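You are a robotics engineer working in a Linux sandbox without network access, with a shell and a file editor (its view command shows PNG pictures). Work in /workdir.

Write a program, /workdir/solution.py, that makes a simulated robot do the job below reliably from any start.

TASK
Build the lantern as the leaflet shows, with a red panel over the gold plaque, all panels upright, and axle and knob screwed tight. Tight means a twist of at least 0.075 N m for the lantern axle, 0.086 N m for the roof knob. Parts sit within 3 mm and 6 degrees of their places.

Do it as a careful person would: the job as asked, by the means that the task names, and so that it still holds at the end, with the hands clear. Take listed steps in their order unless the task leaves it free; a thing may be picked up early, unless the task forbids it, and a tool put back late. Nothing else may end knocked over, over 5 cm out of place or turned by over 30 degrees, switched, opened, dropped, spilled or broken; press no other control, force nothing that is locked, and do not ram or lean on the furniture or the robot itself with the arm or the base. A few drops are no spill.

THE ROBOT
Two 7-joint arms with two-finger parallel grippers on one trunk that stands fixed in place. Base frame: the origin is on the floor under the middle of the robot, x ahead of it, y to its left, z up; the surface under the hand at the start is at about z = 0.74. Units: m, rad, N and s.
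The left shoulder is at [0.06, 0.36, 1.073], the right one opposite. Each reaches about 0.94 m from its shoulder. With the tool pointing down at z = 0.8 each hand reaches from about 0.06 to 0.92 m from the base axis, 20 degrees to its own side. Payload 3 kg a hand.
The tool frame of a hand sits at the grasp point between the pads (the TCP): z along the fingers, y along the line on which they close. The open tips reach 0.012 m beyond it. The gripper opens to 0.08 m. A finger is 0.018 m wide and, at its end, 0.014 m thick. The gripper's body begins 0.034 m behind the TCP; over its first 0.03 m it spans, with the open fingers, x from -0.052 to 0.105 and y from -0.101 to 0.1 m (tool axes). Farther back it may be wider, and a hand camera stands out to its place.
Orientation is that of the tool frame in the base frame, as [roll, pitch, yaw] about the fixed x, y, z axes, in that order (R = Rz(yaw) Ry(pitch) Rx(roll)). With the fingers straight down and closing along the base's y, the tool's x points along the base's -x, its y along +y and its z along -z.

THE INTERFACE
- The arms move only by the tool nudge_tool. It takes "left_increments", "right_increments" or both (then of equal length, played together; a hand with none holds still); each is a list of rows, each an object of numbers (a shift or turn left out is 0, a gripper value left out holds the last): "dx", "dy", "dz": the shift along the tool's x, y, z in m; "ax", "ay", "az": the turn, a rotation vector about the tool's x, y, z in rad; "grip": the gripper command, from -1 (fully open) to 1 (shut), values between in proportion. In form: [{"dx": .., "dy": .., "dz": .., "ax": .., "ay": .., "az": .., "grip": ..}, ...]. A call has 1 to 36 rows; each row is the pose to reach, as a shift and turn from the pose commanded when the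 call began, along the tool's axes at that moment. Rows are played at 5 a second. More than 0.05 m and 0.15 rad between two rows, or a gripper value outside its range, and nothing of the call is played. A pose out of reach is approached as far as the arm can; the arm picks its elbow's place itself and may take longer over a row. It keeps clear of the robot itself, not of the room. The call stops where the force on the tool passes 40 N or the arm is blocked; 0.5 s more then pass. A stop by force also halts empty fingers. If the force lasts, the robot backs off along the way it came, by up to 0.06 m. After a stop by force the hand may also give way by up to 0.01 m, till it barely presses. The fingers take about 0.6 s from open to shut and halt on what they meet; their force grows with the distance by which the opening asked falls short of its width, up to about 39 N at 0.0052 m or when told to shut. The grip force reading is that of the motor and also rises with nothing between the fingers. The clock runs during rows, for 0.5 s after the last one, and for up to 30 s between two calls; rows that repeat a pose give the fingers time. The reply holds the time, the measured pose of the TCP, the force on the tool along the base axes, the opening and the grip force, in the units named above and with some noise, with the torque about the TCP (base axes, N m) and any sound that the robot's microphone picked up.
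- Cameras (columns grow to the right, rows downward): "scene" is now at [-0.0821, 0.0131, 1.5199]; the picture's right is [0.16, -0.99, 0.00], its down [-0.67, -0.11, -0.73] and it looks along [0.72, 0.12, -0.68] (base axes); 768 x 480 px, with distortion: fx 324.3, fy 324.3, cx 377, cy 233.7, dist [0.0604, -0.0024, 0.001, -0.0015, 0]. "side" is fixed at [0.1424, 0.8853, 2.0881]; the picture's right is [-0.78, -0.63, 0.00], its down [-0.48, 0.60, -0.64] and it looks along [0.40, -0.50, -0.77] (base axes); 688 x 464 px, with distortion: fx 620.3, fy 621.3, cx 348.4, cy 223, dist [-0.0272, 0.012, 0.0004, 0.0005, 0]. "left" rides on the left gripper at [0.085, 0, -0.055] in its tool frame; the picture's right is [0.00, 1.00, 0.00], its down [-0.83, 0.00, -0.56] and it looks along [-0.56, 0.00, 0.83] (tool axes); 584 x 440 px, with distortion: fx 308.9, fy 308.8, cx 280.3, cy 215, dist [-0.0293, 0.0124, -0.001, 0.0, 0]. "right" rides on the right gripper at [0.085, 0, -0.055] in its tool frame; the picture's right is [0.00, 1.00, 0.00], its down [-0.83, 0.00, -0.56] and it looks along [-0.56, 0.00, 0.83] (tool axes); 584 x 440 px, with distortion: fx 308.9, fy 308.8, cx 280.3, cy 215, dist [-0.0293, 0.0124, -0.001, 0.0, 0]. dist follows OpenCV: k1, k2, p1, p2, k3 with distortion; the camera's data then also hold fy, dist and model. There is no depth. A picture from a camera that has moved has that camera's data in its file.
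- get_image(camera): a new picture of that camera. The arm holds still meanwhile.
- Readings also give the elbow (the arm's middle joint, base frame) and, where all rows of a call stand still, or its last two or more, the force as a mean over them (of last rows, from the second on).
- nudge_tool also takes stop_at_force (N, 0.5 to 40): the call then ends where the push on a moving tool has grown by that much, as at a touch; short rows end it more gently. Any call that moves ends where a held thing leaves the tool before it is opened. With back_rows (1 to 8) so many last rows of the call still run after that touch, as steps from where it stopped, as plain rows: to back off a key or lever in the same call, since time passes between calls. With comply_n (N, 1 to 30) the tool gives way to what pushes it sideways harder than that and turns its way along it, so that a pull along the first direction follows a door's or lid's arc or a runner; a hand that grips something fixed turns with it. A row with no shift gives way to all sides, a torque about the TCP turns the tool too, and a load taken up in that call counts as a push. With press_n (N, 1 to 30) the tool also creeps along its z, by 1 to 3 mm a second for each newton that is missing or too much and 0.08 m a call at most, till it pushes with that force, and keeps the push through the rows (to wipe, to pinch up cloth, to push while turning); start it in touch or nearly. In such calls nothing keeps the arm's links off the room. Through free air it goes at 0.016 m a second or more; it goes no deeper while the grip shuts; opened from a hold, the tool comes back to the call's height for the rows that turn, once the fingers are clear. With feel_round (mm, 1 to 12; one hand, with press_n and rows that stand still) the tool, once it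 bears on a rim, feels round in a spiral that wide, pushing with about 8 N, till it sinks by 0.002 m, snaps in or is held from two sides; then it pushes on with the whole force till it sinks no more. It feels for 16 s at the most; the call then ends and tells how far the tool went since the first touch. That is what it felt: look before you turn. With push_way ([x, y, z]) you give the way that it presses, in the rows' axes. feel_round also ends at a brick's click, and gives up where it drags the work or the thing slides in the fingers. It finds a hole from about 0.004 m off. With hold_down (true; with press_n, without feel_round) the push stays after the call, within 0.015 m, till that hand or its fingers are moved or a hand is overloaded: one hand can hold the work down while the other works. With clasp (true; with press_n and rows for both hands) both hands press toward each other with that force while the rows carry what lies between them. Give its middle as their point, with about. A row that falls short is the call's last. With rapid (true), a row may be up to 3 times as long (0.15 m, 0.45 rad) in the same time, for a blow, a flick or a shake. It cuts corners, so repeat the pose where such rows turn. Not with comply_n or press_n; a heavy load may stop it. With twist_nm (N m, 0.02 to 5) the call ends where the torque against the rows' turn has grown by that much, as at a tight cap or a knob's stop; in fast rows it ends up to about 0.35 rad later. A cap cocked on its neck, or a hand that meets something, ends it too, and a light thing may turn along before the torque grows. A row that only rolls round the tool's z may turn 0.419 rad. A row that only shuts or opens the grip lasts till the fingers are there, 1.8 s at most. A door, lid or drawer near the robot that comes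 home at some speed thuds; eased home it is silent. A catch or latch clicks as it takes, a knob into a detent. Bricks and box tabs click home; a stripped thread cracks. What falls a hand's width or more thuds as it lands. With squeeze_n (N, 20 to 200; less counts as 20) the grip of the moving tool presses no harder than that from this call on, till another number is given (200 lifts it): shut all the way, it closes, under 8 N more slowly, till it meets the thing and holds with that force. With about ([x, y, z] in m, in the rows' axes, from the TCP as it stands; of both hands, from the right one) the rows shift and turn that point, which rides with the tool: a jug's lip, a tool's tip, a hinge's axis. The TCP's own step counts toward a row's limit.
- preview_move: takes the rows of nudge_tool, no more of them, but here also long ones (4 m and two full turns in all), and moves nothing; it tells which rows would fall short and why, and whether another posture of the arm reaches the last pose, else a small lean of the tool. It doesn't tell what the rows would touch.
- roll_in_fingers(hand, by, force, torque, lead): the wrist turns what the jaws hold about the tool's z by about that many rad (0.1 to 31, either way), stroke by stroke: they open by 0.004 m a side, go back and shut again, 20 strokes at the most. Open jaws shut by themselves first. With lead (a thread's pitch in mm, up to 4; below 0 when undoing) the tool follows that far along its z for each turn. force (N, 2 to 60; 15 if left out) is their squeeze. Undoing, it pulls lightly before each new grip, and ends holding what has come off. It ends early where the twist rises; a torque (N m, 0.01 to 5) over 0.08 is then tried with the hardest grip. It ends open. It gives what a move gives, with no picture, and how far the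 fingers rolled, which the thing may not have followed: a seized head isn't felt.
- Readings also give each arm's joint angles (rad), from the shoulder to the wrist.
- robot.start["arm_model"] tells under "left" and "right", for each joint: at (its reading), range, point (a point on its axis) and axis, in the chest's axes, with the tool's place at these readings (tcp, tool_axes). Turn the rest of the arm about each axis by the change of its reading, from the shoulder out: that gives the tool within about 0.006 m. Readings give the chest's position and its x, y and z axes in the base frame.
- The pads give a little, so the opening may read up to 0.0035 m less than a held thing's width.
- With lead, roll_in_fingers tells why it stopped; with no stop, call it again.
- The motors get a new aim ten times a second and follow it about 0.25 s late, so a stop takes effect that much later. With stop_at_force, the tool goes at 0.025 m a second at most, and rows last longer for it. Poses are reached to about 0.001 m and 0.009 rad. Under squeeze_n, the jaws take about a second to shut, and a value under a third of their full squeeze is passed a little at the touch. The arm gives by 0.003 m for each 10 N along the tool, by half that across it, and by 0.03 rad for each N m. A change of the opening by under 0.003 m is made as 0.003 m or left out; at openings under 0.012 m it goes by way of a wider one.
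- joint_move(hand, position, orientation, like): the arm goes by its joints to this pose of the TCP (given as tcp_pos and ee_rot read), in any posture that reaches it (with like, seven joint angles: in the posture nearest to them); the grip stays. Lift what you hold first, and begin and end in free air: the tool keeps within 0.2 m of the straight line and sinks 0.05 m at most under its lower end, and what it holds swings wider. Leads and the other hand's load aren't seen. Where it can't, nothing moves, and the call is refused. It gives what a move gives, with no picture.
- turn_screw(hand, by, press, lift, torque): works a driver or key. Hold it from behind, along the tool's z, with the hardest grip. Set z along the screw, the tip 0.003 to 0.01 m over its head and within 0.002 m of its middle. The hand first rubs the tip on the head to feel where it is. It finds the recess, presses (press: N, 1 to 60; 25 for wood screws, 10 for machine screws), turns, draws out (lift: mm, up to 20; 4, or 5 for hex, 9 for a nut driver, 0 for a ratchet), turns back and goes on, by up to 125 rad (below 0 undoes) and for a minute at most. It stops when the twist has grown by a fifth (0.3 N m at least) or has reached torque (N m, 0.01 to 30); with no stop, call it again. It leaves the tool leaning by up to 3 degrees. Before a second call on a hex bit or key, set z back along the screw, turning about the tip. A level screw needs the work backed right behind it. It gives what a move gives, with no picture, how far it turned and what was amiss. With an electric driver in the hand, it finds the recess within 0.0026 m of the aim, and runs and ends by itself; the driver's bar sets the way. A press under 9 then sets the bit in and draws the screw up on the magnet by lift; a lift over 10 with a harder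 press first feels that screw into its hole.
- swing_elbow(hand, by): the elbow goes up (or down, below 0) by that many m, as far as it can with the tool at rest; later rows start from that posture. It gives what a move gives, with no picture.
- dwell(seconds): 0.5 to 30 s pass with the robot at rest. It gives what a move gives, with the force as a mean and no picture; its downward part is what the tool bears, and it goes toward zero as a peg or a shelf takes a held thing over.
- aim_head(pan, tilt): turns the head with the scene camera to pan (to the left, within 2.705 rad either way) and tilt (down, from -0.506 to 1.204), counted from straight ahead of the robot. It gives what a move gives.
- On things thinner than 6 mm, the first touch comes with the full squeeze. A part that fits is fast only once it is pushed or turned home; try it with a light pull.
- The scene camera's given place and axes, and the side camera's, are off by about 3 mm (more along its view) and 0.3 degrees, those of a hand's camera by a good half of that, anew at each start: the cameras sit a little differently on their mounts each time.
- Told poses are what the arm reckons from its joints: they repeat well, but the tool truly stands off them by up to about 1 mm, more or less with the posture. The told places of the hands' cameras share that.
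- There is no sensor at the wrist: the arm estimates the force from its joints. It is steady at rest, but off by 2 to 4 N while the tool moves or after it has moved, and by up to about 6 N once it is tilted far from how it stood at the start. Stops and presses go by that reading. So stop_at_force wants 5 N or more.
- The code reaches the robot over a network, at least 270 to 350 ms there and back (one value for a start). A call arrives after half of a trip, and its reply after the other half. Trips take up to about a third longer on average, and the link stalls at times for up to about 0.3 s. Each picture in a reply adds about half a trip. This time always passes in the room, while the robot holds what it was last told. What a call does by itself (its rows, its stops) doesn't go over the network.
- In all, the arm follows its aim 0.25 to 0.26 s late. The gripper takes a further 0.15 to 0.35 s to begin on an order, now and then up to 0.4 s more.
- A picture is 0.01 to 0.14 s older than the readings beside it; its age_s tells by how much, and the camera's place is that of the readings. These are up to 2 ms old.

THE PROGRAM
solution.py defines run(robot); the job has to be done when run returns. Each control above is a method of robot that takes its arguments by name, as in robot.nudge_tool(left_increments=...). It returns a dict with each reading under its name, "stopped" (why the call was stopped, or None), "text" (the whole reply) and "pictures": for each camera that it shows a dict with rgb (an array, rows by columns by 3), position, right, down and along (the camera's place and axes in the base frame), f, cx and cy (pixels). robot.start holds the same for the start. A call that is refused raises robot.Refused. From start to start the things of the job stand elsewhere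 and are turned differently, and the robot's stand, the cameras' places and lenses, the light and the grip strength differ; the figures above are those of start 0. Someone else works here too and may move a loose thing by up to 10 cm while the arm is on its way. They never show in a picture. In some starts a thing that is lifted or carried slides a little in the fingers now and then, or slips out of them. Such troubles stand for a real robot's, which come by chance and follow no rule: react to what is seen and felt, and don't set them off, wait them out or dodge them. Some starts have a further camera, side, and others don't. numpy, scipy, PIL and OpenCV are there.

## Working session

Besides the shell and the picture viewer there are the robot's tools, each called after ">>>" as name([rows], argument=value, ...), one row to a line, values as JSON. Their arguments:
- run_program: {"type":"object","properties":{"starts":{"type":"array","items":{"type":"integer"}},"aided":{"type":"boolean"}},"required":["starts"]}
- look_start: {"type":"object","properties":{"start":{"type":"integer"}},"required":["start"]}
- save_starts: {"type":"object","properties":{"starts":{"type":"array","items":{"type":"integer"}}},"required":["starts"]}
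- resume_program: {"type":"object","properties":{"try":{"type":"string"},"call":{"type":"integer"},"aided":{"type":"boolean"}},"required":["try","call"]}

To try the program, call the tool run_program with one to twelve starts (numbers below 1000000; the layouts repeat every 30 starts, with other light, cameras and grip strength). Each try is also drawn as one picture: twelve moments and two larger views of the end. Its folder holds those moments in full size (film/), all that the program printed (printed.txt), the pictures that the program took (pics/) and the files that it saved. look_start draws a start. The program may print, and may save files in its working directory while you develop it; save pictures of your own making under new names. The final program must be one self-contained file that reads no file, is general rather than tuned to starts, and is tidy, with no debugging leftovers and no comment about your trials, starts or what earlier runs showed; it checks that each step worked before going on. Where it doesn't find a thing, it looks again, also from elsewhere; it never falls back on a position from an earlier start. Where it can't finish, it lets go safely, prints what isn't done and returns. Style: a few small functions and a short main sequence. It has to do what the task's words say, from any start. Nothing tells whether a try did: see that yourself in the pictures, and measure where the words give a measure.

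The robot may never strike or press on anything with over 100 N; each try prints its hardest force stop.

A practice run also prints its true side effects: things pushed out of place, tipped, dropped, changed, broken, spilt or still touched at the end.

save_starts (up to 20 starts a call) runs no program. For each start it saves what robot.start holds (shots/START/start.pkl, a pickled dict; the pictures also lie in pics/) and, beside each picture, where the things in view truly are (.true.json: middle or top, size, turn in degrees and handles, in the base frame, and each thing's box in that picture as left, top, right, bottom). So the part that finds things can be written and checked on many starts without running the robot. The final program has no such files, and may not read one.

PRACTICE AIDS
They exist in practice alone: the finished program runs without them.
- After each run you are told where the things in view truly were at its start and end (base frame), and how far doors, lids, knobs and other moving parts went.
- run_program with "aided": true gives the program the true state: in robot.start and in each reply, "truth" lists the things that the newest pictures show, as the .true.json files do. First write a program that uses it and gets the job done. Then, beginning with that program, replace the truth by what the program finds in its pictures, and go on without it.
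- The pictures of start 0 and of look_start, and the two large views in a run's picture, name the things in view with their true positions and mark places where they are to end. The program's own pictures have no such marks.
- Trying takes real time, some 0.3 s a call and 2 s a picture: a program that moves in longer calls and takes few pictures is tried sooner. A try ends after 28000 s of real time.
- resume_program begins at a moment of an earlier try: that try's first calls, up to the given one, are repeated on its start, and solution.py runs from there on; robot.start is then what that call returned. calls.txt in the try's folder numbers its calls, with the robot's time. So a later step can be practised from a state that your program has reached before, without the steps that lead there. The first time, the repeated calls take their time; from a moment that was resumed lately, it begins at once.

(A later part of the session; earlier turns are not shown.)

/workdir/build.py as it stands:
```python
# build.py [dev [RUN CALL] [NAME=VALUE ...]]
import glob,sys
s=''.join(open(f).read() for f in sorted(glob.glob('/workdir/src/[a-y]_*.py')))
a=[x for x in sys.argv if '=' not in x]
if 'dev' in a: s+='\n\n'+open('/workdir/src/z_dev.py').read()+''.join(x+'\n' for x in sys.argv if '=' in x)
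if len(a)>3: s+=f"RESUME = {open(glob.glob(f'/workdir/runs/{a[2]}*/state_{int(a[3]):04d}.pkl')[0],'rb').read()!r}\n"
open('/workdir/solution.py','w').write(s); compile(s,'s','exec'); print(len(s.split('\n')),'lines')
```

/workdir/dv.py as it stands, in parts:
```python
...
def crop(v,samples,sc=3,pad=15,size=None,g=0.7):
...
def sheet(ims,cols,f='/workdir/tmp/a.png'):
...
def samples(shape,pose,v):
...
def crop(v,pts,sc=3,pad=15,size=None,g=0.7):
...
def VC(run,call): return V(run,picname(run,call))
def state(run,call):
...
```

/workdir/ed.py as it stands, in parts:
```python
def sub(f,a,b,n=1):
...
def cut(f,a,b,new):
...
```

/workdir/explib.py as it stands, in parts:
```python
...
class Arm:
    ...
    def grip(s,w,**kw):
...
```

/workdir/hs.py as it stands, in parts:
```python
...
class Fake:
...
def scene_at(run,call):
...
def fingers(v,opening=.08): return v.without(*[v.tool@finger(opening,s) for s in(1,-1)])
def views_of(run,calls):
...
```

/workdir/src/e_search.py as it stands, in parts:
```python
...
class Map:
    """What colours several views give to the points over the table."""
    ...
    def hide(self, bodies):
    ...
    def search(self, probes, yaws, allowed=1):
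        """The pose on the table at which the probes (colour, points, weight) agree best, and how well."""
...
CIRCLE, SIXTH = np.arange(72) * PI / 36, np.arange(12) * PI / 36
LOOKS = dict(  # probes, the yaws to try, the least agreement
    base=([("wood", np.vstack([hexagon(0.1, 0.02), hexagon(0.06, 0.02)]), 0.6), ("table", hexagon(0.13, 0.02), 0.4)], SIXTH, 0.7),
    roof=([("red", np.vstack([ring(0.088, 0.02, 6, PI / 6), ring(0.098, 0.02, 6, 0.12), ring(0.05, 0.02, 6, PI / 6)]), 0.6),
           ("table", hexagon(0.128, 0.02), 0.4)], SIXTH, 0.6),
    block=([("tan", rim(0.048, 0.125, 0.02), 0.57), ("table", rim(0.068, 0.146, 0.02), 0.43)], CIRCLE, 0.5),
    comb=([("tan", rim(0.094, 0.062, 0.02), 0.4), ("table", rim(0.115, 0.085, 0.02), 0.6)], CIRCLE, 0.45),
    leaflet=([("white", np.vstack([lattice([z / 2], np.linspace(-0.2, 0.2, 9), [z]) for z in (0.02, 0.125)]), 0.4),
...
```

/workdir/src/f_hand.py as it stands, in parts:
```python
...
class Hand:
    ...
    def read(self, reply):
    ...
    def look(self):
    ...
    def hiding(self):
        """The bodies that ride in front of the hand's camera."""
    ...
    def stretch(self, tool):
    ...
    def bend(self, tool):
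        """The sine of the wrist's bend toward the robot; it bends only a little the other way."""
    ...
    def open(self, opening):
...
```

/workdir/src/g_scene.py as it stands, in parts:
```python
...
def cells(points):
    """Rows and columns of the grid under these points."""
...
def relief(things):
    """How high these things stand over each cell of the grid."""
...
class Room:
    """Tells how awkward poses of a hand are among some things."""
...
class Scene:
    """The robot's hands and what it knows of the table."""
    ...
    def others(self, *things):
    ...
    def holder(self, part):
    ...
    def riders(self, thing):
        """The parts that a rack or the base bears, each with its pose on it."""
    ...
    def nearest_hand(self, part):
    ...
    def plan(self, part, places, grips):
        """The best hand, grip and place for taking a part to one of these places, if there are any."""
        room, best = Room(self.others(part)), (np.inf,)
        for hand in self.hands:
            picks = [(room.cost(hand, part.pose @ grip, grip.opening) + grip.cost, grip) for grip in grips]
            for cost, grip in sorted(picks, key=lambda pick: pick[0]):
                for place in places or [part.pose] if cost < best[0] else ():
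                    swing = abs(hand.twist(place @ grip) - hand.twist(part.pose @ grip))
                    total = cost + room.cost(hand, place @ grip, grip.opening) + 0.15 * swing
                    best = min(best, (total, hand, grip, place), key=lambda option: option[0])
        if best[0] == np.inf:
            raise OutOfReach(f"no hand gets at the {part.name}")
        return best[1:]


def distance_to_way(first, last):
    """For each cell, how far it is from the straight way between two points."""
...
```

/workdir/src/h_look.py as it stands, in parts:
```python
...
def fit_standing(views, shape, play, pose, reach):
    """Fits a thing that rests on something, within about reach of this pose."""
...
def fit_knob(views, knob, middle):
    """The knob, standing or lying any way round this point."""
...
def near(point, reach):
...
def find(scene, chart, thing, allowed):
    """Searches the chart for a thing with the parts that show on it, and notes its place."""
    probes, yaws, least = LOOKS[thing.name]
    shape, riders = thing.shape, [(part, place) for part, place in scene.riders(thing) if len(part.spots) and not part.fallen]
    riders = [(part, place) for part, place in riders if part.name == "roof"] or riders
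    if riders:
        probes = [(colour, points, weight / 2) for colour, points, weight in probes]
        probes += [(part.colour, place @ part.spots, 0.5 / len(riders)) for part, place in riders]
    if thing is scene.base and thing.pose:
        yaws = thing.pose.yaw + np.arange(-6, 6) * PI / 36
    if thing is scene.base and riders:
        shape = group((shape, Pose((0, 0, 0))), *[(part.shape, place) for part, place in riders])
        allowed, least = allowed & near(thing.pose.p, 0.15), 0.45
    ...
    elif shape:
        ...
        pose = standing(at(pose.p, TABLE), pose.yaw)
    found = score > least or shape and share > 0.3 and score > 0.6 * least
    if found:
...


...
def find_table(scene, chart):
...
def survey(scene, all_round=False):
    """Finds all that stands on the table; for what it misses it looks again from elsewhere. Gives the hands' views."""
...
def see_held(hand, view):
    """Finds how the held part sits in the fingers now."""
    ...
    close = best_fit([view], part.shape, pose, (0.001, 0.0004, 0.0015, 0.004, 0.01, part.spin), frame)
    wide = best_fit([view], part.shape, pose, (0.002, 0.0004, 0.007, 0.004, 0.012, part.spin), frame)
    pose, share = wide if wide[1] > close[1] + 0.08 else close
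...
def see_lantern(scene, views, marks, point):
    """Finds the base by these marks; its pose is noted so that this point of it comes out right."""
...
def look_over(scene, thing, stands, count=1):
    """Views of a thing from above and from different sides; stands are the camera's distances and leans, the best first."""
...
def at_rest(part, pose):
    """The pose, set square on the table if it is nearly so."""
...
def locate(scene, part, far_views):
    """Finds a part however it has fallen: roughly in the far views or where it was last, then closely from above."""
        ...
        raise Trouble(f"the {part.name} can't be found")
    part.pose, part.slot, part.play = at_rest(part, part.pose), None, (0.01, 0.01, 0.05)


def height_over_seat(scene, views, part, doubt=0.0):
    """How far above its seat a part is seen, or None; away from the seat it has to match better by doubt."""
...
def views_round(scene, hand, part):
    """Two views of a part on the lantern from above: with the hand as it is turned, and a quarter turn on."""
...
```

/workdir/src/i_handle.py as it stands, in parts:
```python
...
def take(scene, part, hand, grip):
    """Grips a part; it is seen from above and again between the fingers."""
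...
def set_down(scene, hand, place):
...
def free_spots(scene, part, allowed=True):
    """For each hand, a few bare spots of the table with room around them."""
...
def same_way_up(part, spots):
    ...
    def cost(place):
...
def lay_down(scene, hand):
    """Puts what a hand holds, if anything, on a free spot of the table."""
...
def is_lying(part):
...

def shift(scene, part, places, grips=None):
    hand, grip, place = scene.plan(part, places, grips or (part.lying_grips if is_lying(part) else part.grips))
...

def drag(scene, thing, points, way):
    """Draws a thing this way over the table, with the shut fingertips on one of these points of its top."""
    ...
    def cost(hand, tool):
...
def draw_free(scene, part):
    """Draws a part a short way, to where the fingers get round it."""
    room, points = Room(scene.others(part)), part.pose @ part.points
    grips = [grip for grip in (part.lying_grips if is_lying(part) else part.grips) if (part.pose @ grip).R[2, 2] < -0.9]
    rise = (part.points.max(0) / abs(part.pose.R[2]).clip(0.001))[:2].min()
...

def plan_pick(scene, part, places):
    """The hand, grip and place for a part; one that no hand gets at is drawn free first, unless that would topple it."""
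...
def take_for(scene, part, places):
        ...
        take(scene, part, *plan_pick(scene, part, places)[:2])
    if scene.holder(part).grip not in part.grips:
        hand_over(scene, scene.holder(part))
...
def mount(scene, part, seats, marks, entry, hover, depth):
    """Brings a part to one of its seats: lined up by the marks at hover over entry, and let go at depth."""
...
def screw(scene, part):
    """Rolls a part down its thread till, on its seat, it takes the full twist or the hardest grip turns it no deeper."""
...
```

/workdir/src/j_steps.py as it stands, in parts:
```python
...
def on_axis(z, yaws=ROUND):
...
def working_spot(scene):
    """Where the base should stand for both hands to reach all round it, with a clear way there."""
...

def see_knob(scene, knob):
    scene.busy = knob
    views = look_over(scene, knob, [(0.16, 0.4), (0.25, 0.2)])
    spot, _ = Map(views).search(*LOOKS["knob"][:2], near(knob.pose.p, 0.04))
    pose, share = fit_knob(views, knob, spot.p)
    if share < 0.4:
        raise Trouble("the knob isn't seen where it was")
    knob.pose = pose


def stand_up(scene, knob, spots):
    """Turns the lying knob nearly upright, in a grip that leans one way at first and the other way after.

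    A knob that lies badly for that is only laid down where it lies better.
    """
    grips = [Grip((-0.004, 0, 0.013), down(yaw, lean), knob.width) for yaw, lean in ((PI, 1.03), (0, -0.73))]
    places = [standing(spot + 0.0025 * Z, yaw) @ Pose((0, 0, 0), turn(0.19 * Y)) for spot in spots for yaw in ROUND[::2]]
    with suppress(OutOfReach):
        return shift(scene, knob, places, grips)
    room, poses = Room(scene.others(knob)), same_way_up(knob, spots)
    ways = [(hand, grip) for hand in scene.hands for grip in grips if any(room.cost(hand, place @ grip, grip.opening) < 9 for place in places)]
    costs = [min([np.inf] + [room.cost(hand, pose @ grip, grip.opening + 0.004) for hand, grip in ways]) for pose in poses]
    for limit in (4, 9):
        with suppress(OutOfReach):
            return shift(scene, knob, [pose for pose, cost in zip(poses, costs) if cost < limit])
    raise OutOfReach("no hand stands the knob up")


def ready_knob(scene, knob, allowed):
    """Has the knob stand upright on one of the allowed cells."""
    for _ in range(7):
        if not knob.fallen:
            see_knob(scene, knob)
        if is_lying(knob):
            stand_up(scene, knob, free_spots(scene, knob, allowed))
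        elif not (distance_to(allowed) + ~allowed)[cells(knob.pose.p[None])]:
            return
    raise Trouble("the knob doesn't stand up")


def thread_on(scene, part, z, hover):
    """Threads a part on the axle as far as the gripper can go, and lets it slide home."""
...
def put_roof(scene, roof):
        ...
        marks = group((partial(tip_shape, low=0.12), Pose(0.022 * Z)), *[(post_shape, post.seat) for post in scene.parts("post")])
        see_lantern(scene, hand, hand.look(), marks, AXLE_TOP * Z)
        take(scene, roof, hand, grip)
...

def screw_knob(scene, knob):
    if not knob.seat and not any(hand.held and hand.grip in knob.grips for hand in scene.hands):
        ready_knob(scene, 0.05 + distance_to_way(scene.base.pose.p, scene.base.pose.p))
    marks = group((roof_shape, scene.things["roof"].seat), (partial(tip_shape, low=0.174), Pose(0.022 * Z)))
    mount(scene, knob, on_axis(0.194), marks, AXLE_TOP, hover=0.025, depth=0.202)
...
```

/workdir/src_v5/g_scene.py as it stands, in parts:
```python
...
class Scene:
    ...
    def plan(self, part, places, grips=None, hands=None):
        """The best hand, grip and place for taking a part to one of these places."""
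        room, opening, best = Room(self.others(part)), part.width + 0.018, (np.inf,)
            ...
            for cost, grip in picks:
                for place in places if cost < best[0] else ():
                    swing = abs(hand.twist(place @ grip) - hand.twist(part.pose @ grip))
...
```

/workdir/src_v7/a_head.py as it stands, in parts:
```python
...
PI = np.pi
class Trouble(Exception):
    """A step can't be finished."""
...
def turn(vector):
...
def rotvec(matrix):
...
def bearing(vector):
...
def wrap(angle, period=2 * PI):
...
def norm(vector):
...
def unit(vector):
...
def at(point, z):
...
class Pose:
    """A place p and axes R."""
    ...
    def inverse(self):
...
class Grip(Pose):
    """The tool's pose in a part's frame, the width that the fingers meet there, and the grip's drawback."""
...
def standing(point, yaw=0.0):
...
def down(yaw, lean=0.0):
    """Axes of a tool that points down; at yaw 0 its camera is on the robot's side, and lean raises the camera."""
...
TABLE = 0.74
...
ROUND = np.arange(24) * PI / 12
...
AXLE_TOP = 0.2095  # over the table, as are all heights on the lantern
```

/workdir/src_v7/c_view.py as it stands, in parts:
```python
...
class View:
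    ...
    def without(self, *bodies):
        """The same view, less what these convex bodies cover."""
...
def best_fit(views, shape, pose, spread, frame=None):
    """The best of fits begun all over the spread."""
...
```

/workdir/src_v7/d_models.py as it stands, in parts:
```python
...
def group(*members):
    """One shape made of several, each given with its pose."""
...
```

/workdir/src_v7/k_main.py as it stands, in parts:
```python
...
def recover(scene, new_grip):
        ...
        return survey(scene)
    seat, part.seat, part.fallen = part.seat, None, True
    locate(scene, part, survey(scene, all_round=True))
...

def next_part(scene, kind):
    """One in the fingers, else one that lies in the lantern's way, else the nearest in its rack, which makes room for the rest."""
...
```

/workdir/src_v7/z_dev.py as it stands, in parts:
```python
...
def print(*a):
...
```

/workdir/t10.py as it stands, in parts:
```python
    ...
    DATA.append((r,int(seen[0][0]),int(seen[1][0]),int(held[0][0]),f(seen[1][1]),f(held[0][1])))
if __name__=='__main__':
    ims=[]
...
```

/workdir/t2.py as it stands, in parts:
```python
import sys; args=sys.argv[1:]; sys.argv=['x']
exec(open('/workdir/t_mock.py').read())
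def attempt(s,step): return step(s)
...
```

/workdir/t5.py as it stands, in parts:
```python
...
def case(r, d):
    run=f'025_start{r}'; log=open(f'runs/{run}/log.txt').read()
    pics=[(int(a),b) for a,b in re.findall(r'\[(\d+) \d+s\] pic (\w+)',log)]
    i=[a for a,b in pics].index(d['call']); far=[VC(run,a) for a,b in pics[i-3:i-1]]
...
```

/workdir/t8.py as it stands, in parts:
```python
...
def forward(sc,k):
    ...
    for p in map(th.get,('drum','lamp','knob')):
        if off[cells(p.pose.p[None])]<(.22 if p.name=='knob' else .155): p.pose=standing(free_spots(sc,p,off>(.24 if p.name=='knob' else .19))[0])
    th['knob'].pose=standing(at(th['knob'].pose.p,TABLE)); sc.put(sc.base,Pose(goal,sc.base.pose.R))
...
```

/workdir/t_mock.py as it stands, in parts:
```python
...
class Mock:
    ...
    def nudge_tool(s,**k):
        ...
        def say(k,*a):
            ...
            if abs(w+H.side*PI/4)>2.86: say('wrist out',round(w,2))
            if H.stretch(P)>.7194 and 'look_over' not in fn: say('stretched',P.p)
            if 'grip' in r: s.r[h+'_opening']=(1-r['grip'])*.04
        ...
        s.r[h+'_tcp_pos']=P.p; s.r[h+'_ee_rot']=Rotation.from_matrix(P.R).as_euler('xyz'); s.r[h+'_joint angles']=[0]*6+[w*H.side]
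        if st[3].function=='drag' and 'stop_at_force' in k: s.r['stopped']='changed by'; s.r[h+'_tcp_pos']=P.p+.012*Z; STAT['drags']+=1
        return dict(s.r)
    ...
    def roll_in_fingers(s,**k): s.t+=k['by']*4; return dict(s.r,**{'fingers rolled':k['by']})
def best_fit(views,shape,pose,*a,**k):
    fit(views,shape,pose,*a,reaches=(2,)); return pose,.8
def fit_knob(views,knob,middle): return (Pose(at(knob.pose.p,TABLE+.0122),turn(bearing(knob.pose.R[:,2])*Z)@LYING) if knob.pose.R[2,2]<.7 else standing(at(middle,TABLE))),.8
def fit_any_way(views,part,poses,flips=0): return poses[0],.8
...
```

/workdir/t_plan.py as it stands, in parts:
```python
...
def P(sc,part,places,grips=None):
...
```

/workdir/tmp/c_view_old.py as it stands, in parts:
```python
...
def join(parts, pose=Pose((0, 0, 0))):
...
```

```bash
cd /workdir && python - <<'E'
from ed import *
sub('g_scene.py','for place in places or [part.pose] if cost < best[0] else ():','for place in places if cost < best[0] else ():')
sub('g_scene.py','"""The best hand, grip and place for taking a part to one of these places, if there are any."""','"""The best hand, grip and place for taking a part to one of these places."""')
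sub('h_look.py','''    part.pose, part.slot, part.play = at_rest(part, part.pose), None, (0.01, 0.01, 0.05)
''','''    part.pose, part.slot, part.play = at_rest(part, part.pose), None, (0.01, 0.01, 0.05)
    if part.name == "knob":  # its grips count on its x axis pointing down
        part.pose = part.pose @ standing((0, 0, 0), bearing(-part.pose.R[2]))
''')
cut('i_handle.py','def shift(scene','def drag','''def grips_on(part):
    return part.lying_grips if is_lying(part) else part.grips


def shift(scene, part, hand, grip, place):
    take(scene, part, hand, grip)
    set_down(scene, hand, place)


''')
sub('i_handle.py','for grip in (part.lying_grips if is_lying(part) else part.grips) if','for grip in grips_on(part) if')
cut('i_handle.py','def plan_pick','''    if scene.holder(part).grip not in''','''def plan_pick(scene, part, places=None):
    """The hand, grip and place for a part; one that no hand gets at is drawn free first, unless that would topple it."""
    for drags_left in (3, 2, 1, 0):
        try:
            return scene.plan(part, places or [part.pose], grips_on(part))
        except OutOfReach:
            if not drags_left or part.height > 0.1 and not is_lying(part):
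                raise
            draw_free(scene, part)


def move_aside(scene, part, allowed):
    shift(scene, part, *plan_pick(scene, part, same_way_up(part, free_spots(scene, part, allowed))))


def take_for(scene, part, places):
    """Gets a part by its top into a hand that can take it to one of these places; gives the hand and that place."""
    if not scene.holder(part):
        take(scene, part, *plan_pick(scene, part, None if is_lying(part) else places)[:2])
''')
cut('j_steps.py','def see_knob','def thread_on','''def see_knob(scene, knob):
    scene.busy = knob
    if not knob.fallen:
        views = look_over(scene, knob, [(0.16, 0.4), (0.25, 0.2)])
        spot, _ = Map(views).search(*LOOKS["knob"][:2], near(knob.pose.p, 0.04))
        pose, share = fit_knob(views, knob, spot.p)
        if share < 0.4:
            raise Trouble("the knob isn't seen where it was")
        knob.pose = pose


def stand_up(scene, knob, allowed):
    """Turns the lying knob nearly upright, in a grip that leans one way at first and the other way after.

    Where it lies badly for that, it is only laid down on a better spot.
    """
    spots, room = free_spots(scene, knob, allowed), Room(scene.others(knob))
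    grips = [Grip((-0.004, 0, 0.013), down(yaw, lean), knob.width) for yaw, lean in ((PI, 1.03), (0, -0.73))]
    places = [standing(spot + 0.0025 * Z, yaw) @ Pose((0, 0, 0), turn(0.19 * Y)) for spot in spots for yaw in ROUND[::2]]
    with suppress(OutOfReach):
        return shift(scene, knob, *scene.plan(knob, places, grips))
    ways = [(hand, grip) for hand in scene.hands for grip in grips if any(room.cost(hand, place @ grip, grip.opening) < 9 for place in places)]
    for limit in (4, 9):
        handy = [pose for pose in same_way_up(knob, spots) if any(room.cost(hand, pose @ grip, 0.047) < limit for hand, grip in ways)]
        with suppress(OutOfReach):
            return shift(scene, knob, *scene.plan(knob, handy, knob.lying_grips))
    move_aside(scene, knob, allowed & ~near(knob.pose.p, 0.1))


def clear_way(scene, here, goal):
    """Takes the small parts off the way of the base, and the knob well away from where the lantern will stand."""
    off_way, knob = distance_to_way(here, goal), scene.things["knob"]

    def in_the_way(part):
        return off_way[cells(part.pose.p[None])] < min(0.155, norm((part.pose.p - here)[:2]) - 0.005)
    for part in filter(in_the_way, map(scene.things.get, ("drum", "lamp"))):
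        move_aside(scene, part, off_way > 0.19)
    if off_way[cells(knob.pose.p[None])] < 0.2:
        with suppress(() if in_the_way(knob) else OutOfReach):
            see_knob(scene, knob)
            (stand_up if is_lying(knob) else move_aside)(scene, knob, off_way > 0.24)


def bring_base_near(scene):
    for hand in scene.hands:
        lay_down(scene, hand)
    for _ in range(3):
        here, goal = scene.base.pose.p, working_spot(scene)
        clear_way(scene, here, goal)
        if norm((goal - here)[:2]) < 0.015:
            return
        scene.busy = None
        drag(scene, scene.base, [at(here + 0.05 * unit(goal - here), TABLE + 0.022)], at(goal - here, 0))
        survey(scene)


def fit_axle(scene, axle):
    mount(scene, axle, on_axis(0.022), base_shape, entry=0.038, hover=0.012, depth=0.024)
    views = views_round(scene, scene.nearest_hand(axle), axle)
    see_lantern(scene, views, base_shape, axle.seat.p)
    axle.pose, _ = best_fit(views, axle.shape, axle.pose, (0.006, 0.006, 0.003, 0.01, 0.01, 0))
    if norm((axle.pose.p - scene.base.pose.p)[:2]) > 0.004:
        raise Trouble("the axle isn't on its stud")
    scene.plaque_known = False  # the base may turn with the axle
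    screw(scene, axle)


''')
sub('j_steps.py','see_lantern(scene, hand, hand.look(), marks, AXLE_TOP * Z)','see_lantern(scene, [hand.look().without(*hand.hiding())], marks, AXLE_TOP * Z)')
cut('j_steps.py','def screw_knob','    marks = group((roof_shape','''def ready_knob(scene, knob):
    """Has the knob stand upright on the table."""
    for hand in scene.hands:
        lay_down(scene, hand)
    for _ in range(5):
        see_knob(scene, knob)
        if not is_lying(knob):
            return
        stand_up(scene, knob, ~near(scene.base.pose.p, 0.19))
    raise Trouble("the knob doesn't stand up")


def screw_knob(scene, knob):
    if not knob.seat and not any(hand.held and hand.grip in knob.grips for hand in scene.hands):
        ready_knob(scene, knob)
''')
cut('k_main.py','    seat, part.seat, part.fallen = part.seat','def next_part','''    part.fallen = True
    locate(scene, part, survey(scene, all_round=True))
    seat = part.seat and scene.base.pose @ part.seat
    if seat and norm((part.pose @ part.middle - seat @ part.middle) * (1, 1, 0.2 if part.threaded else 0.5)) < 0.0045:
        part.pose, part.fallen = seat, False
    else:
        part.seat = None


''')
E
cat > /tmp/ta.py <<'E'
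import sys; sys.path.insert(0,'/workdir')
from hs import *
def survey_calls(run,after):
    L=open(glob.glob(f'/workdir/runs/{run}*/log.txt')[0]).read().split('\n'); out=[]; on=False
    for l in L:
        m=re.match(r'\[(\d+) ',l)
        if not m or int(m[1])<after: continue
        if '> survey' in l: on=True; out=[]
        if on and ' pic ' in l:
            out.append(int(m[1]))
            if 'scene' in l: return out
def offline(sc,vs):
    chart=Map(vs); found=[]; line=''
    for thing in map(sc.things.get,LOOKS):
        if thing.seat or thing.fallen: continue
        if thing.name=='drum': chart.hide([part.pose @ body for bearer in found for part, _ in sc.riders(bearer) for body in part.bodies])
        old=thing.pose; LOG.clear(); ok=find(sc,chart,thing,(sc.table_edge>0)&(relief(found)==0))
        if thing.pose: found.append(thing)
        line+=f" {thing.name}{'' if ok else ' NO'} {' '.join(LOG)} d{norm((thing.pose.p-old.p)[:2])*1e3:.0f}"+(f'/{wrap(thing.pose.yaw-old.yaw):.2f}' if thing.name in('base','block','comb') else '')
    return line
import dv; LOG=[]
_s=Map.search
def s(self,*a): r=_s(self,*a); LOG.append('%.2f'%r[1]); return r
Map.search=s
_f=dv.fit_standing
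def f(*a): r=_f(*a); LOG.append('s%.2f'%r[1]); return r
dv.fit_standing=f
for run,after in (('028_start76',293),('028_start76',315),('028_start79',452),('028_start90',348),('028_start90',380),('028_start90',117),('028_start102',184),('028_start102',1),('028_start79',1),('028_start76',82)):
    cs=survey_calls(run,after if after>1 else 0); sc=scene_at(run,max(after,5)); t=time.time()
    print(run,cs,offline(sc,views_of(run,cs)),f'{time.time()-t:.0f}s')
E
python /tmp/ta.py
```

```text
028_start76 [304, 305, 308, 309, 312, 313, 314]  base 0.63 s0.36 s0.36 d2/-0.00 roof 0.93 s0.73 s0.73 d1 block 0.92 s0.80 s0.80 d1/0.00 comb 0.57 s0.06 s0.69 d3/0.02 leaflet 0.92 d0 knob 0.92 d17 15s
028_start76 [323, 324, 327, 328, 331, 332, 333]  base 0.63 s0.37 s0.36 d2/-0.00 roof 0.93 s0.70 s0.71 d0 block 0.92 s0.80 s0.80 d1/0.00 comb 0.58 s0.06 s0.70 d2/0.01 leaflet 0.92 d0 knob 0.93 d24 15s
028_start79 [460, 461, 464, 465, 468, 469, 470]  base 0.65 s0.42 s0.42 d2/-0.01 roof 0.92 s0.80 s0.81 d1 block 0.93 s0.75 s0.75 d0/0.00 comb 0.86 s0.66 s0.66 d7/-0.03 leaflet 0.87 d0 14s
028_start90 [354, 355, 356]  base 0.49 s0.25 s0.25 d0/0.02 roof 0.62 s0.13 s0.01 d246 block 0.63 s0.33 s0.12 d657/-1.77 comb 0.65 s0.68 s0.69 d2/-0.01 leaflet 0.87 d4 knob 0.93 d37 6s
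028_start90 [386, 387, 388]  base 0.49 s0.24 s0.24 d0/0.02 roof 0.62 s0.13 s0.00 d245 block 0.63 s0.33 s0.10 d657/1.37 comb 0.67 s0.67 s0.68 d2/-0.01 leaflet 0.87 d4 knob 0.93 d38 5s
028_start90 [125, 126, 129, 130, 133, 134, 135]  base 0.92 s0.80 s0.80 d1/-0.00 roof 0.87 s0.75 s0.76 d0 block 0.90 s0.74 s0.74 d1/0.00 comb 0.68 s0.55 s0.55 d0/-0.00 leaflet 0.93 d0 drum 0.48 s0.27 s0.10 d24 knob 0.92 d1 8s
028_start102 [192, 193, 196, 197, 200, 201, 202]  base 0.97 s0.82 s0.82 d1/0.00 roof 0.92 s0.79 s0.78 d1 block 0.85 s0.62 s0.62 d0/0.00 comb 0.69 s0.61 s0.61 d1/0.00 leaflet 0.90 d316 drum 0.55 s0.36 s0.36 d1 lamp 0.90 s0.81 s0.81 d0 knob 0.86 d35 8s
028_start102 [27, 28, 31, 32, 35, 36, 37]  base 0.97 s0.78 s0.78 d1/-0.00 roof 0.91 s0.81 s0.81 d1 block 0.84 s0.61 s0.61 d1/0.00 comb 0.69 s0.60 s0.60 d1/0.00 leaflet 0.90 d318 drum 0.55 s0.35 s0.00 d124 lamp 0.90 s0.75 s0.75 d0 knob 0.84 d500 8s
028_start79 [65, 66, 69, 70, 73, 74, 75]  base 0.96 s0.79 s0.79 d1/0.00 roof 0.91 s0.80 s0.80 d1 block 0.87 s0.59 s0.59 d1/-0.00 comb 0.71 s0.64 s0.64 d1/0.00 leaflet 0.88 d6 drum 0.60 s0.42 s0.00 d625 lamp 0.95 s0.87 s0.02 d71 knob 0.90 d27 8s
028_start76 [304, 305, 308, 309, 312, 313, 314]  base NO 0.62 s0.25 s0.18 d0/0.00 roof 0.93 s0.73 s0.73 d1 block 0.54 s0.01 s0.80 d1/0.00 comb 0.46 s0.69 s0.69 d3/0.02 leaflet 0.92 d0 drum NO 0.13 s0.15 s0.00 d0 lamp 0.69 s0.00 s0.00 d1238 knob 0.92 d17 8s
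```

```bash
cd /workdir && python - <<'E'
from ed import *
sub('h_look.py','shape and share > 0.3 and score > 0.6 * least','shape and share > 0.45 and score > 0.6 * least')
sub('e_search.py','0.43)], CIRCLE, 0.5)','0.43)], CIRCLE, 0.65)')
sub('e_search.py','0.6)], CIRCLE, 0.45)','0.6)], CIRCLE, 0.55)')
E
cat > t13.py <<'E'
# first survey of recorded runs, offline
from hs import *
import dv
LOG=[]
_s=Map.search
def s(self,*a): r=_s(self,*a); LOG.append('%.2f'%r[1]); return r
Map.search=s
_f=dv.fit_standing
def f(*a): r=_f(*a); LOG.append('s%.2f'%r[1]); return r
dv.fit_standing=f
def one(run):
    L=open(f'/workdir/runs/{run}/log.txt').read(); cs=[int(x) for x in re.findall(r'\[(\d+) \d+s\] pic',L)[:3]]
    ref=state(run,int(re.search(r'\[(\d+) \d+s\] PRINT done',L)[1])); sc=Scene(Fake()); chart=Map(views_of(run,cs)); find_table(sc,chart); found=[]; line=run[4:]
    for thing in map(sc.things.get,LOOKS):
        if thing.name=='drum': chart.hide([part.pose @ body for bearer in found for part, _ in sc.riders(bearer) for body in part.bodies])
        LOG.clear(); ok=find(sc,chart,thing,(sc.table_edge>0)&(relief(found)==0))
        if thing.pose: found.append(thing)
        d=norm((thing.pose@thing.middle-ref[thing.name].pose@thing.middle)[:2])*1e3 if ok else 0
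        line+=f" {thing.name[:2]}{'' if ok else ' NO'} {' '.join(LOG).replace('0.','.')}"+(f' D{d:.0f}' if d>5 else '')
    return line
if __name__=='__main__':
    from multiprocessing import Pool
    runs=[r.split('/')[-2] for p in sys.argv[1:] for r in sorted(glob.glob(f'/workdir/runs/{p}*/log.txt')) if '026' not in r]
    for l in Pool(4).imap(one,runs): print(l)
E
OMP_NUM_THREADS=1 python t13.py 023 024 025 027 028
```

```text
multiprocessing.pool.RemoteTraceback: 
"""
Traceback (most recent call last):
  File "/workdir/t13.py", line 13, in one
    ref=state(run,int(re.search(r'\[(\d+) \d+s\] PRINT done',L)[1])); sc=Scene(Fake()); chart=Map(views_of(run,cs)); find_table(sc,chart); found=[]; line=run[4:]
  File "/workdir/dv.py", line 85, in state
    old='post 0' in st['things']
                    ~~^^^^^^^^^^
TypeError: tuple indices must be integers or slices, not str
"""

The above exception was the direct cause of the following exception:

Traceback (most recent call last):
  File "/workdir/t13.py", line 24, in <module>
    for l in Pool(4).imap(one,runs): print(l)
             ~~~~~~~~~~~~^^^^^^^^^^
TypeError: tuple indices must be integers or slices, not str
```

```bash
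cd /workdir && OMP_NUM_THREADS=1 python t13.py 024 025 027 028
```

```text
start37 ba .97 s.69 ro .91 s.79 bl .83 s.57 co .68 s.71 le .87 dr .56 s.34 la .94 s.76 kn .95
start43 ba .96 s.74 ro .93 s.92 bl .82 s.72 co .70 s.68 le .84 D23 dr .60 s.46 la .92 s.73 kn .95
start51 ba .98 s.80 ro .92 s.82 bl .83 s.70 co .64 s.66 le .89 dr .58 s.37 la .91 s.70 kn .82
start55 ba .97 s.68 ro .90 s.64 bl .83 s.66 co .60 s.64 le .90 dr .51 s.33 la .96 s.64 kn .92multiprocessing.pool.RemoteTraceback: 
"""
Traceback (most recent call last):
  File "/workdir/t13.py", line 13, in one
    ref=state(run,int(re.search(r'\[(\d+) \d+s\] PRINT done',L)[1])); sc=Scene(Fake()); chart=Map(views_of(run,cs)); find_table(sc,chart); found=[]; line=run[4:]
                      ~~~~~~~~~~~~~~~~~~~~~~~~~~~~~~~~~~~~~~~~~^^^
TypeError: 'NoneType' object is not subscriptable
"""

The above exception was the direct cause of the following exception:

Traceback (most recent call last):
  File "/workdir/t13.py", line 24, in <module>
    for l in Pool(4).imap(one,runs): print(l)
             ~~~~~~~~~~~~^^^^^^^^^^
TypeError: 'NoneType' object is not subscriptable
```

```bash
cd /workdir && sed -i "s/ref=state(run,int(re.search(r'\\\\\[(\\\\d+) \\\\d+s\\\\\] PRINT done',L)\[1\]))/ref=state(run,sorted(int(f[-8:-4]) for f in glob.glob(f'\/workdir\/runs\/{run}\/state_*'))[1])/" t13.py && grep -n "ref=" t13.py | cut -c1-150 && OMP_NUM_THREADS=1 python t13.py 025 027 028
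```

```text
13:    ref=state(run,sorted(int(f[-8:-4]) for f in glob.glob(f'/workdir/runs/{run}/state_*'))[1]); sc=Scene(Fake()); chart=Map(views_of(run,cs)); find
start60 ba .95 s.66 ro .84 s.66 bl .87 s.81 co .72 s.63 le .92 dr .53 s.38 la .96 s.73 kn .89
start61 ba .98 s.81 ro .91 s.70 bl .87 s.65 co .67 s.70 le .80 dr .58 s.42 la .92 s.84 kn .87
start62 ba .98 s.84 ro .90 s.80 bl .88 s.71 co .62 s.64 le .88 D20 dr .55 s.42 la .97 s.82 kn .91
start63 ba .98 s.76 ro .85 s.74 bl .82 s.78 co .73 s.58 le .82 dr .55 s.37 la .95 s.80 kn .96
start65 ba .98 s.62 ro .90 s.90 bl .83 s.81 co .71 s.70 le .85 dr .59 s.45 D8 la .91 s.71 kn .88
start66 ba .95 s.66 ro .88 s.72 bl .86 s.58 D16 co .71 s.51 le .80 dr .55 s.45 la .94 s.88 kn .94
start68 ba .97 s.82 ro .88 s.81 bl .83 s.68 co .63 s.60 le .86 dr .55 s.42 D6 la .92 s.86 kn .86
start69 ba .98 s.76 ro .89 s.72 bl .88 s.75 co .67 s.62 le .83 dr .50 s.43 la .97 s.79 kn .87
start70 ba .96 s.68 ro .91 s.79 bl .85 s.81 co .66 s.63 le .85 D28 dr .60 s.38 la .91 s.65 kn .88
start71 ba .95 s.76 ro .87 s.79 bl .85 s.69 co .69 s.65 le .87 dr .56 s.44 la .93 s.82 kn .94
start72 ba .97 s.81 ro .91 s.66 bl .85 s.63 co .71 s.66 le .78 D369 dr .56 s.41 la .92 s.79 kn .86
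start73 ba .96 s.77 ro .92 s.89 bl .82 s.76 co .67 s.67 le .85 dr .60 s.49 la .93 s.89 kn .94
start102 ba .95 s.78 ro .90 s.78 bl .81 s.60 co .68 s.62 le .79 D334 dr .52 s.40 la .88 s.84 kn .82 D497
start76 ba .98 s.62 ro .92 s.67 bl .84 s.62 co .69 s.45 le .90 dr .60 s.41 la .94 s.67 kn .94
start79 ba .96 s.80 ro .88 s.86 bl .86 s.72 co .70 s.64 le .86 dr .56 s.51 la .92 s.84 kn .94
start90 ba .95 s.71 ro .81 s.71 bl .87 s.84 co .71 s.61 le .90 dr .54 s.44 la .96 s.89 kn .89
```

```bash
cd /workdir && python - <<'E'
from ed import *
sub('e_search.py','0.6)], CIRCLE, 0.55)','0.6)], CIRCLE, 0.5)')
f='/workdir/t_mock.py'
sub(f,"if st[3].function=='drag' and 'stop_at_force' in k:","if 'drag' in fn and 'touch' in fn:")
sub(f,"else standing(at(middle,TABLE))),.8","else standing(at(knob.pose.p,TABLE))),.8")
sub(f,"            if H.stretch(P)>.7194","            if H.bend(P)<-.52: say('bent',P.p,round(H.bend(P),2))\n            if H.stretch(P)>.7194")
sub(f,"def best_fit(","def see_lantern(*a): pass\ndef best_fit(")
sub('/workdir/t8.py',"p.pose=standing(free_spots","p.pose=standing(free_spots")
E
for k in 0 1 2 3; do (OMP_NUM_THREADS=1 python t_mock.py 0 $(seq $k 4 29) > tmp/mock$k.txt 2>&1 &) ; done; sleep 420; cat tmp/mock?.txt | cut -c1-220
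```

```text
0 calls 212 pics 101 sim time 780 cpu 42 drops 0 drags 1
4 calls 199 pics 96 sim time 732 cpu 36 drops 0 drags 0
8 calls 235 pics 108 sim time 843 cpu 45 drops 0 drags 1
12 calls 217 pics 101 sim time 784 cpu 42 drops 0 drags 1
16 calls 232 pics 104 sim time 844 cpu 46 drops 0 drags 1
20 calls 222 pics 105 sim time 791 cpu 41 drops 0 drags 1
24 calls 228 pics 105 sim time 820 cpu 48 drops 0 drags 1
28 calls 217 pics 101 sim time 793 cpu 34 drops 0 drags 1
1 calls 229 pics 105 sim time 823 cpu 45 drops 0 drags 1
5 calls 217 pics 101 sim time 805 cpu 44 drops 0 drags 1
9 calls 234 pics 108 sim time 840 cpu 49 drops 0 drags 1
13 calls 228 pics 105 sim time 828 cpu 45 drops 0 drags 1
17 calls 226 pics 104 sim time 819 cpu 45 drops 0 drags 1
21 calls 215 pics 101 sim time 791 cpu 42 drops 0 drags 1
25 calls 223 pics 105 sim time 794 cpu 44 drops 0 drags 1
29 calls 214 pics 101 sim time 780 cpu 26 drops 0 drags 1
2 calls 219 pics 101 sim time 794 cpu 44 drops 0 drags 1
6 calls 230 pics 108 sim time 813 cpu 45 drops 0 drags 1
10 calls 222 pics 104 sim time 815 cpu 43 drops 0 drags 1
14 calls 236 pics 108 sim time 859 cpu 48 drops 0 drags 1
18 calls 230 pics 108 sim time 829 cpu 44 drops 0 drags 1
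22 calls 226 pics 104 sim time 830 cpu 46 drops 0 drags 1
26 calls 234 pics 108 sim time 843 cpu 49 drops 0 drags 1
3 calls 219 pics 101 sim time 804 cpu 45 drops 0 drags 1
7 calls 223 pics 105 sim time 797 cpu 44 drops 0 drags 1
11 calls 226 pics 104 sim time 815 cpu 46 drops 0 drags 1
15 calls 232 pics 108 sim time 830 cpu 47 drops 0 drags 2
19 calls 238 pics 109 sim time 864 cpu 49 drops 0 drags 2
23 calls 226 pics 104 sim time 820 cpu 48 drops 0 drags 1
27 calls 223 pics 104 sim time 828 cpu 47 drops 0 drags 1
```

```bash
cd /workdir && ./l 028_start90 337 347 | cut -c1-180; python - <<'E'
from hs import *
sc=scene_at('028_start90',336); roof=sc.things['roof']; h=sc.hands[0]
L=open('runs/028_start90/log.txt').read()
m=re.findall(r'\[(\d+) \d+s\]   fit fit_standing roof_shape',L); print(m[-3:])
E
```

```text
[337 882s] nudge r 23 [.4198 -.4984 1.1217] F [-.4 2.2 -.4] o .05 .2 q [-.2 -.5 -.1 2.5 -.1 1.2 -.3]
[338 888s] nudge l 20 [.6564 .0385 .9922] F [.3 -.4 -.8] o .0497 .0 q [.4 .6 .3 1.5 -.9 1.4 -1]
[339 888s] fit see_lantern <lambda> [.6574 .0396 .7402] d [.6 -.4 .2] [0 0 21] share .43
[339 888s] > take roof left
[340 893s] nudge l 17 [.9466 .4034 .839] F [.4 1.4 -1.0] o .0467 .0 q [-.2 1.3 .3 .8 -.9 .4 -2.3]
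[341 893s] fit st roof [.9491 .4045 .7407] d [2.1 .3 .7] [1 0 10] share .72
[342 897s] nudge l 2 {sf: 10} [.9481 .4049 .7928] F [-1.0 .6 -1.6] o .0467 .1 q [-.2 1.4 .2 .7 -.9 .4 -2.3]
[343 897s] fit st roof [.9495 .4048 .741] d [.4 .3 .2] [1 1 -1] share .70
[344 899s] nudge l 1 {squeeze_n: 200} [.9482 .4051 .7929] F [-1.3 .7 -1.5] o .0286 32.5 q [-.2 1.4 .2 .7 -.9 .4 -2.3]
[345 907s] nudge l 35 [.7805 .0608 1.0282] F [.3 .0 -2.4] o .0278 33.0 q [.4 .9 .2 1 -.9 1.4 -1.4]
[346 910s] nudge l 9 [.6571 .0386 1.018] F [.0 -.6 -3.0] o .0278 33.0 q [.5 .6 .3 1.5 -.8 1.5 -1]
[347 910s] fit see_held roof [.6575 .0384 .9655] d [-.3 -.5 -.2] [2 0 -1] share .21
[347 910s] fit see_held roof [.6576 .0384 .9655] d [-.3 -.5 -.2] [2 -1 -1] share .21
[347 910s] PRINT trouble: the roof isnt seen in the fingers
[347 910s] > recover
['135', '341', '343']
```

```bash
cd /workdir && python - <<'E'
from hs import *
sc=scene_at('028_start90',336); roof=sc.things['roof']; h=sc.hands[0]
v1=VC('028_start90',343); P,s=fit_standing([fingers(v1,.047)],roof.shape,roof.play,roof.pose,.003)
h.held=roof; h.hold=v1.tool.inverse()@P; v=VC('028_start90',347); h.pose=v.tool; old=h.pose@h.hold
import dv; _b=dv.best_fit
def b(*a): r=_b(*a); print(r[0].p-old.p,rotvec(r[0].R@old.R.T),r[1]); return r
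dv.best_fit=b
see_held(h,v); new=h.pose@h.hold
sheet([crop(v,samples(roof.shape,old,v),2,20,(700,520)),crop(v,samples(roof.shape,new,v),2,20,(700,520))],2)
E
```

```text
[-0.0006 -0.0005 -0.0001] [0.0011 0.0018 0.1291] 0.5555104499568099
[-0.0006 -0.0005 -0.0002] [0.0015 0.0016 0.129 ] 0.5618052369976246
```

View /workdir/tmp/a.png

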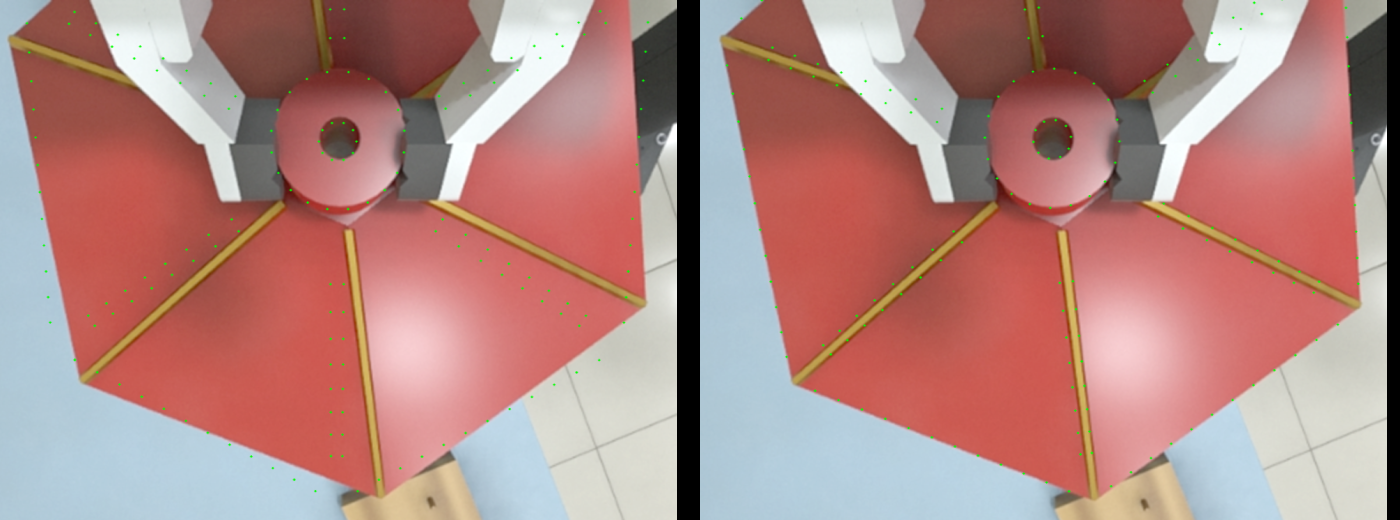

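```bash
cd /workdir && python - <<'E'
from ed import *
sub('h_look.py','(0.002, 0.0004, 0.007, 0.004, 0.012, part.spin)','(0.002, 0.0004, 0.007, 0.004, 0.012, 2 * part.spin)')
E
python build.py dev
```

```text
1678 lines
```

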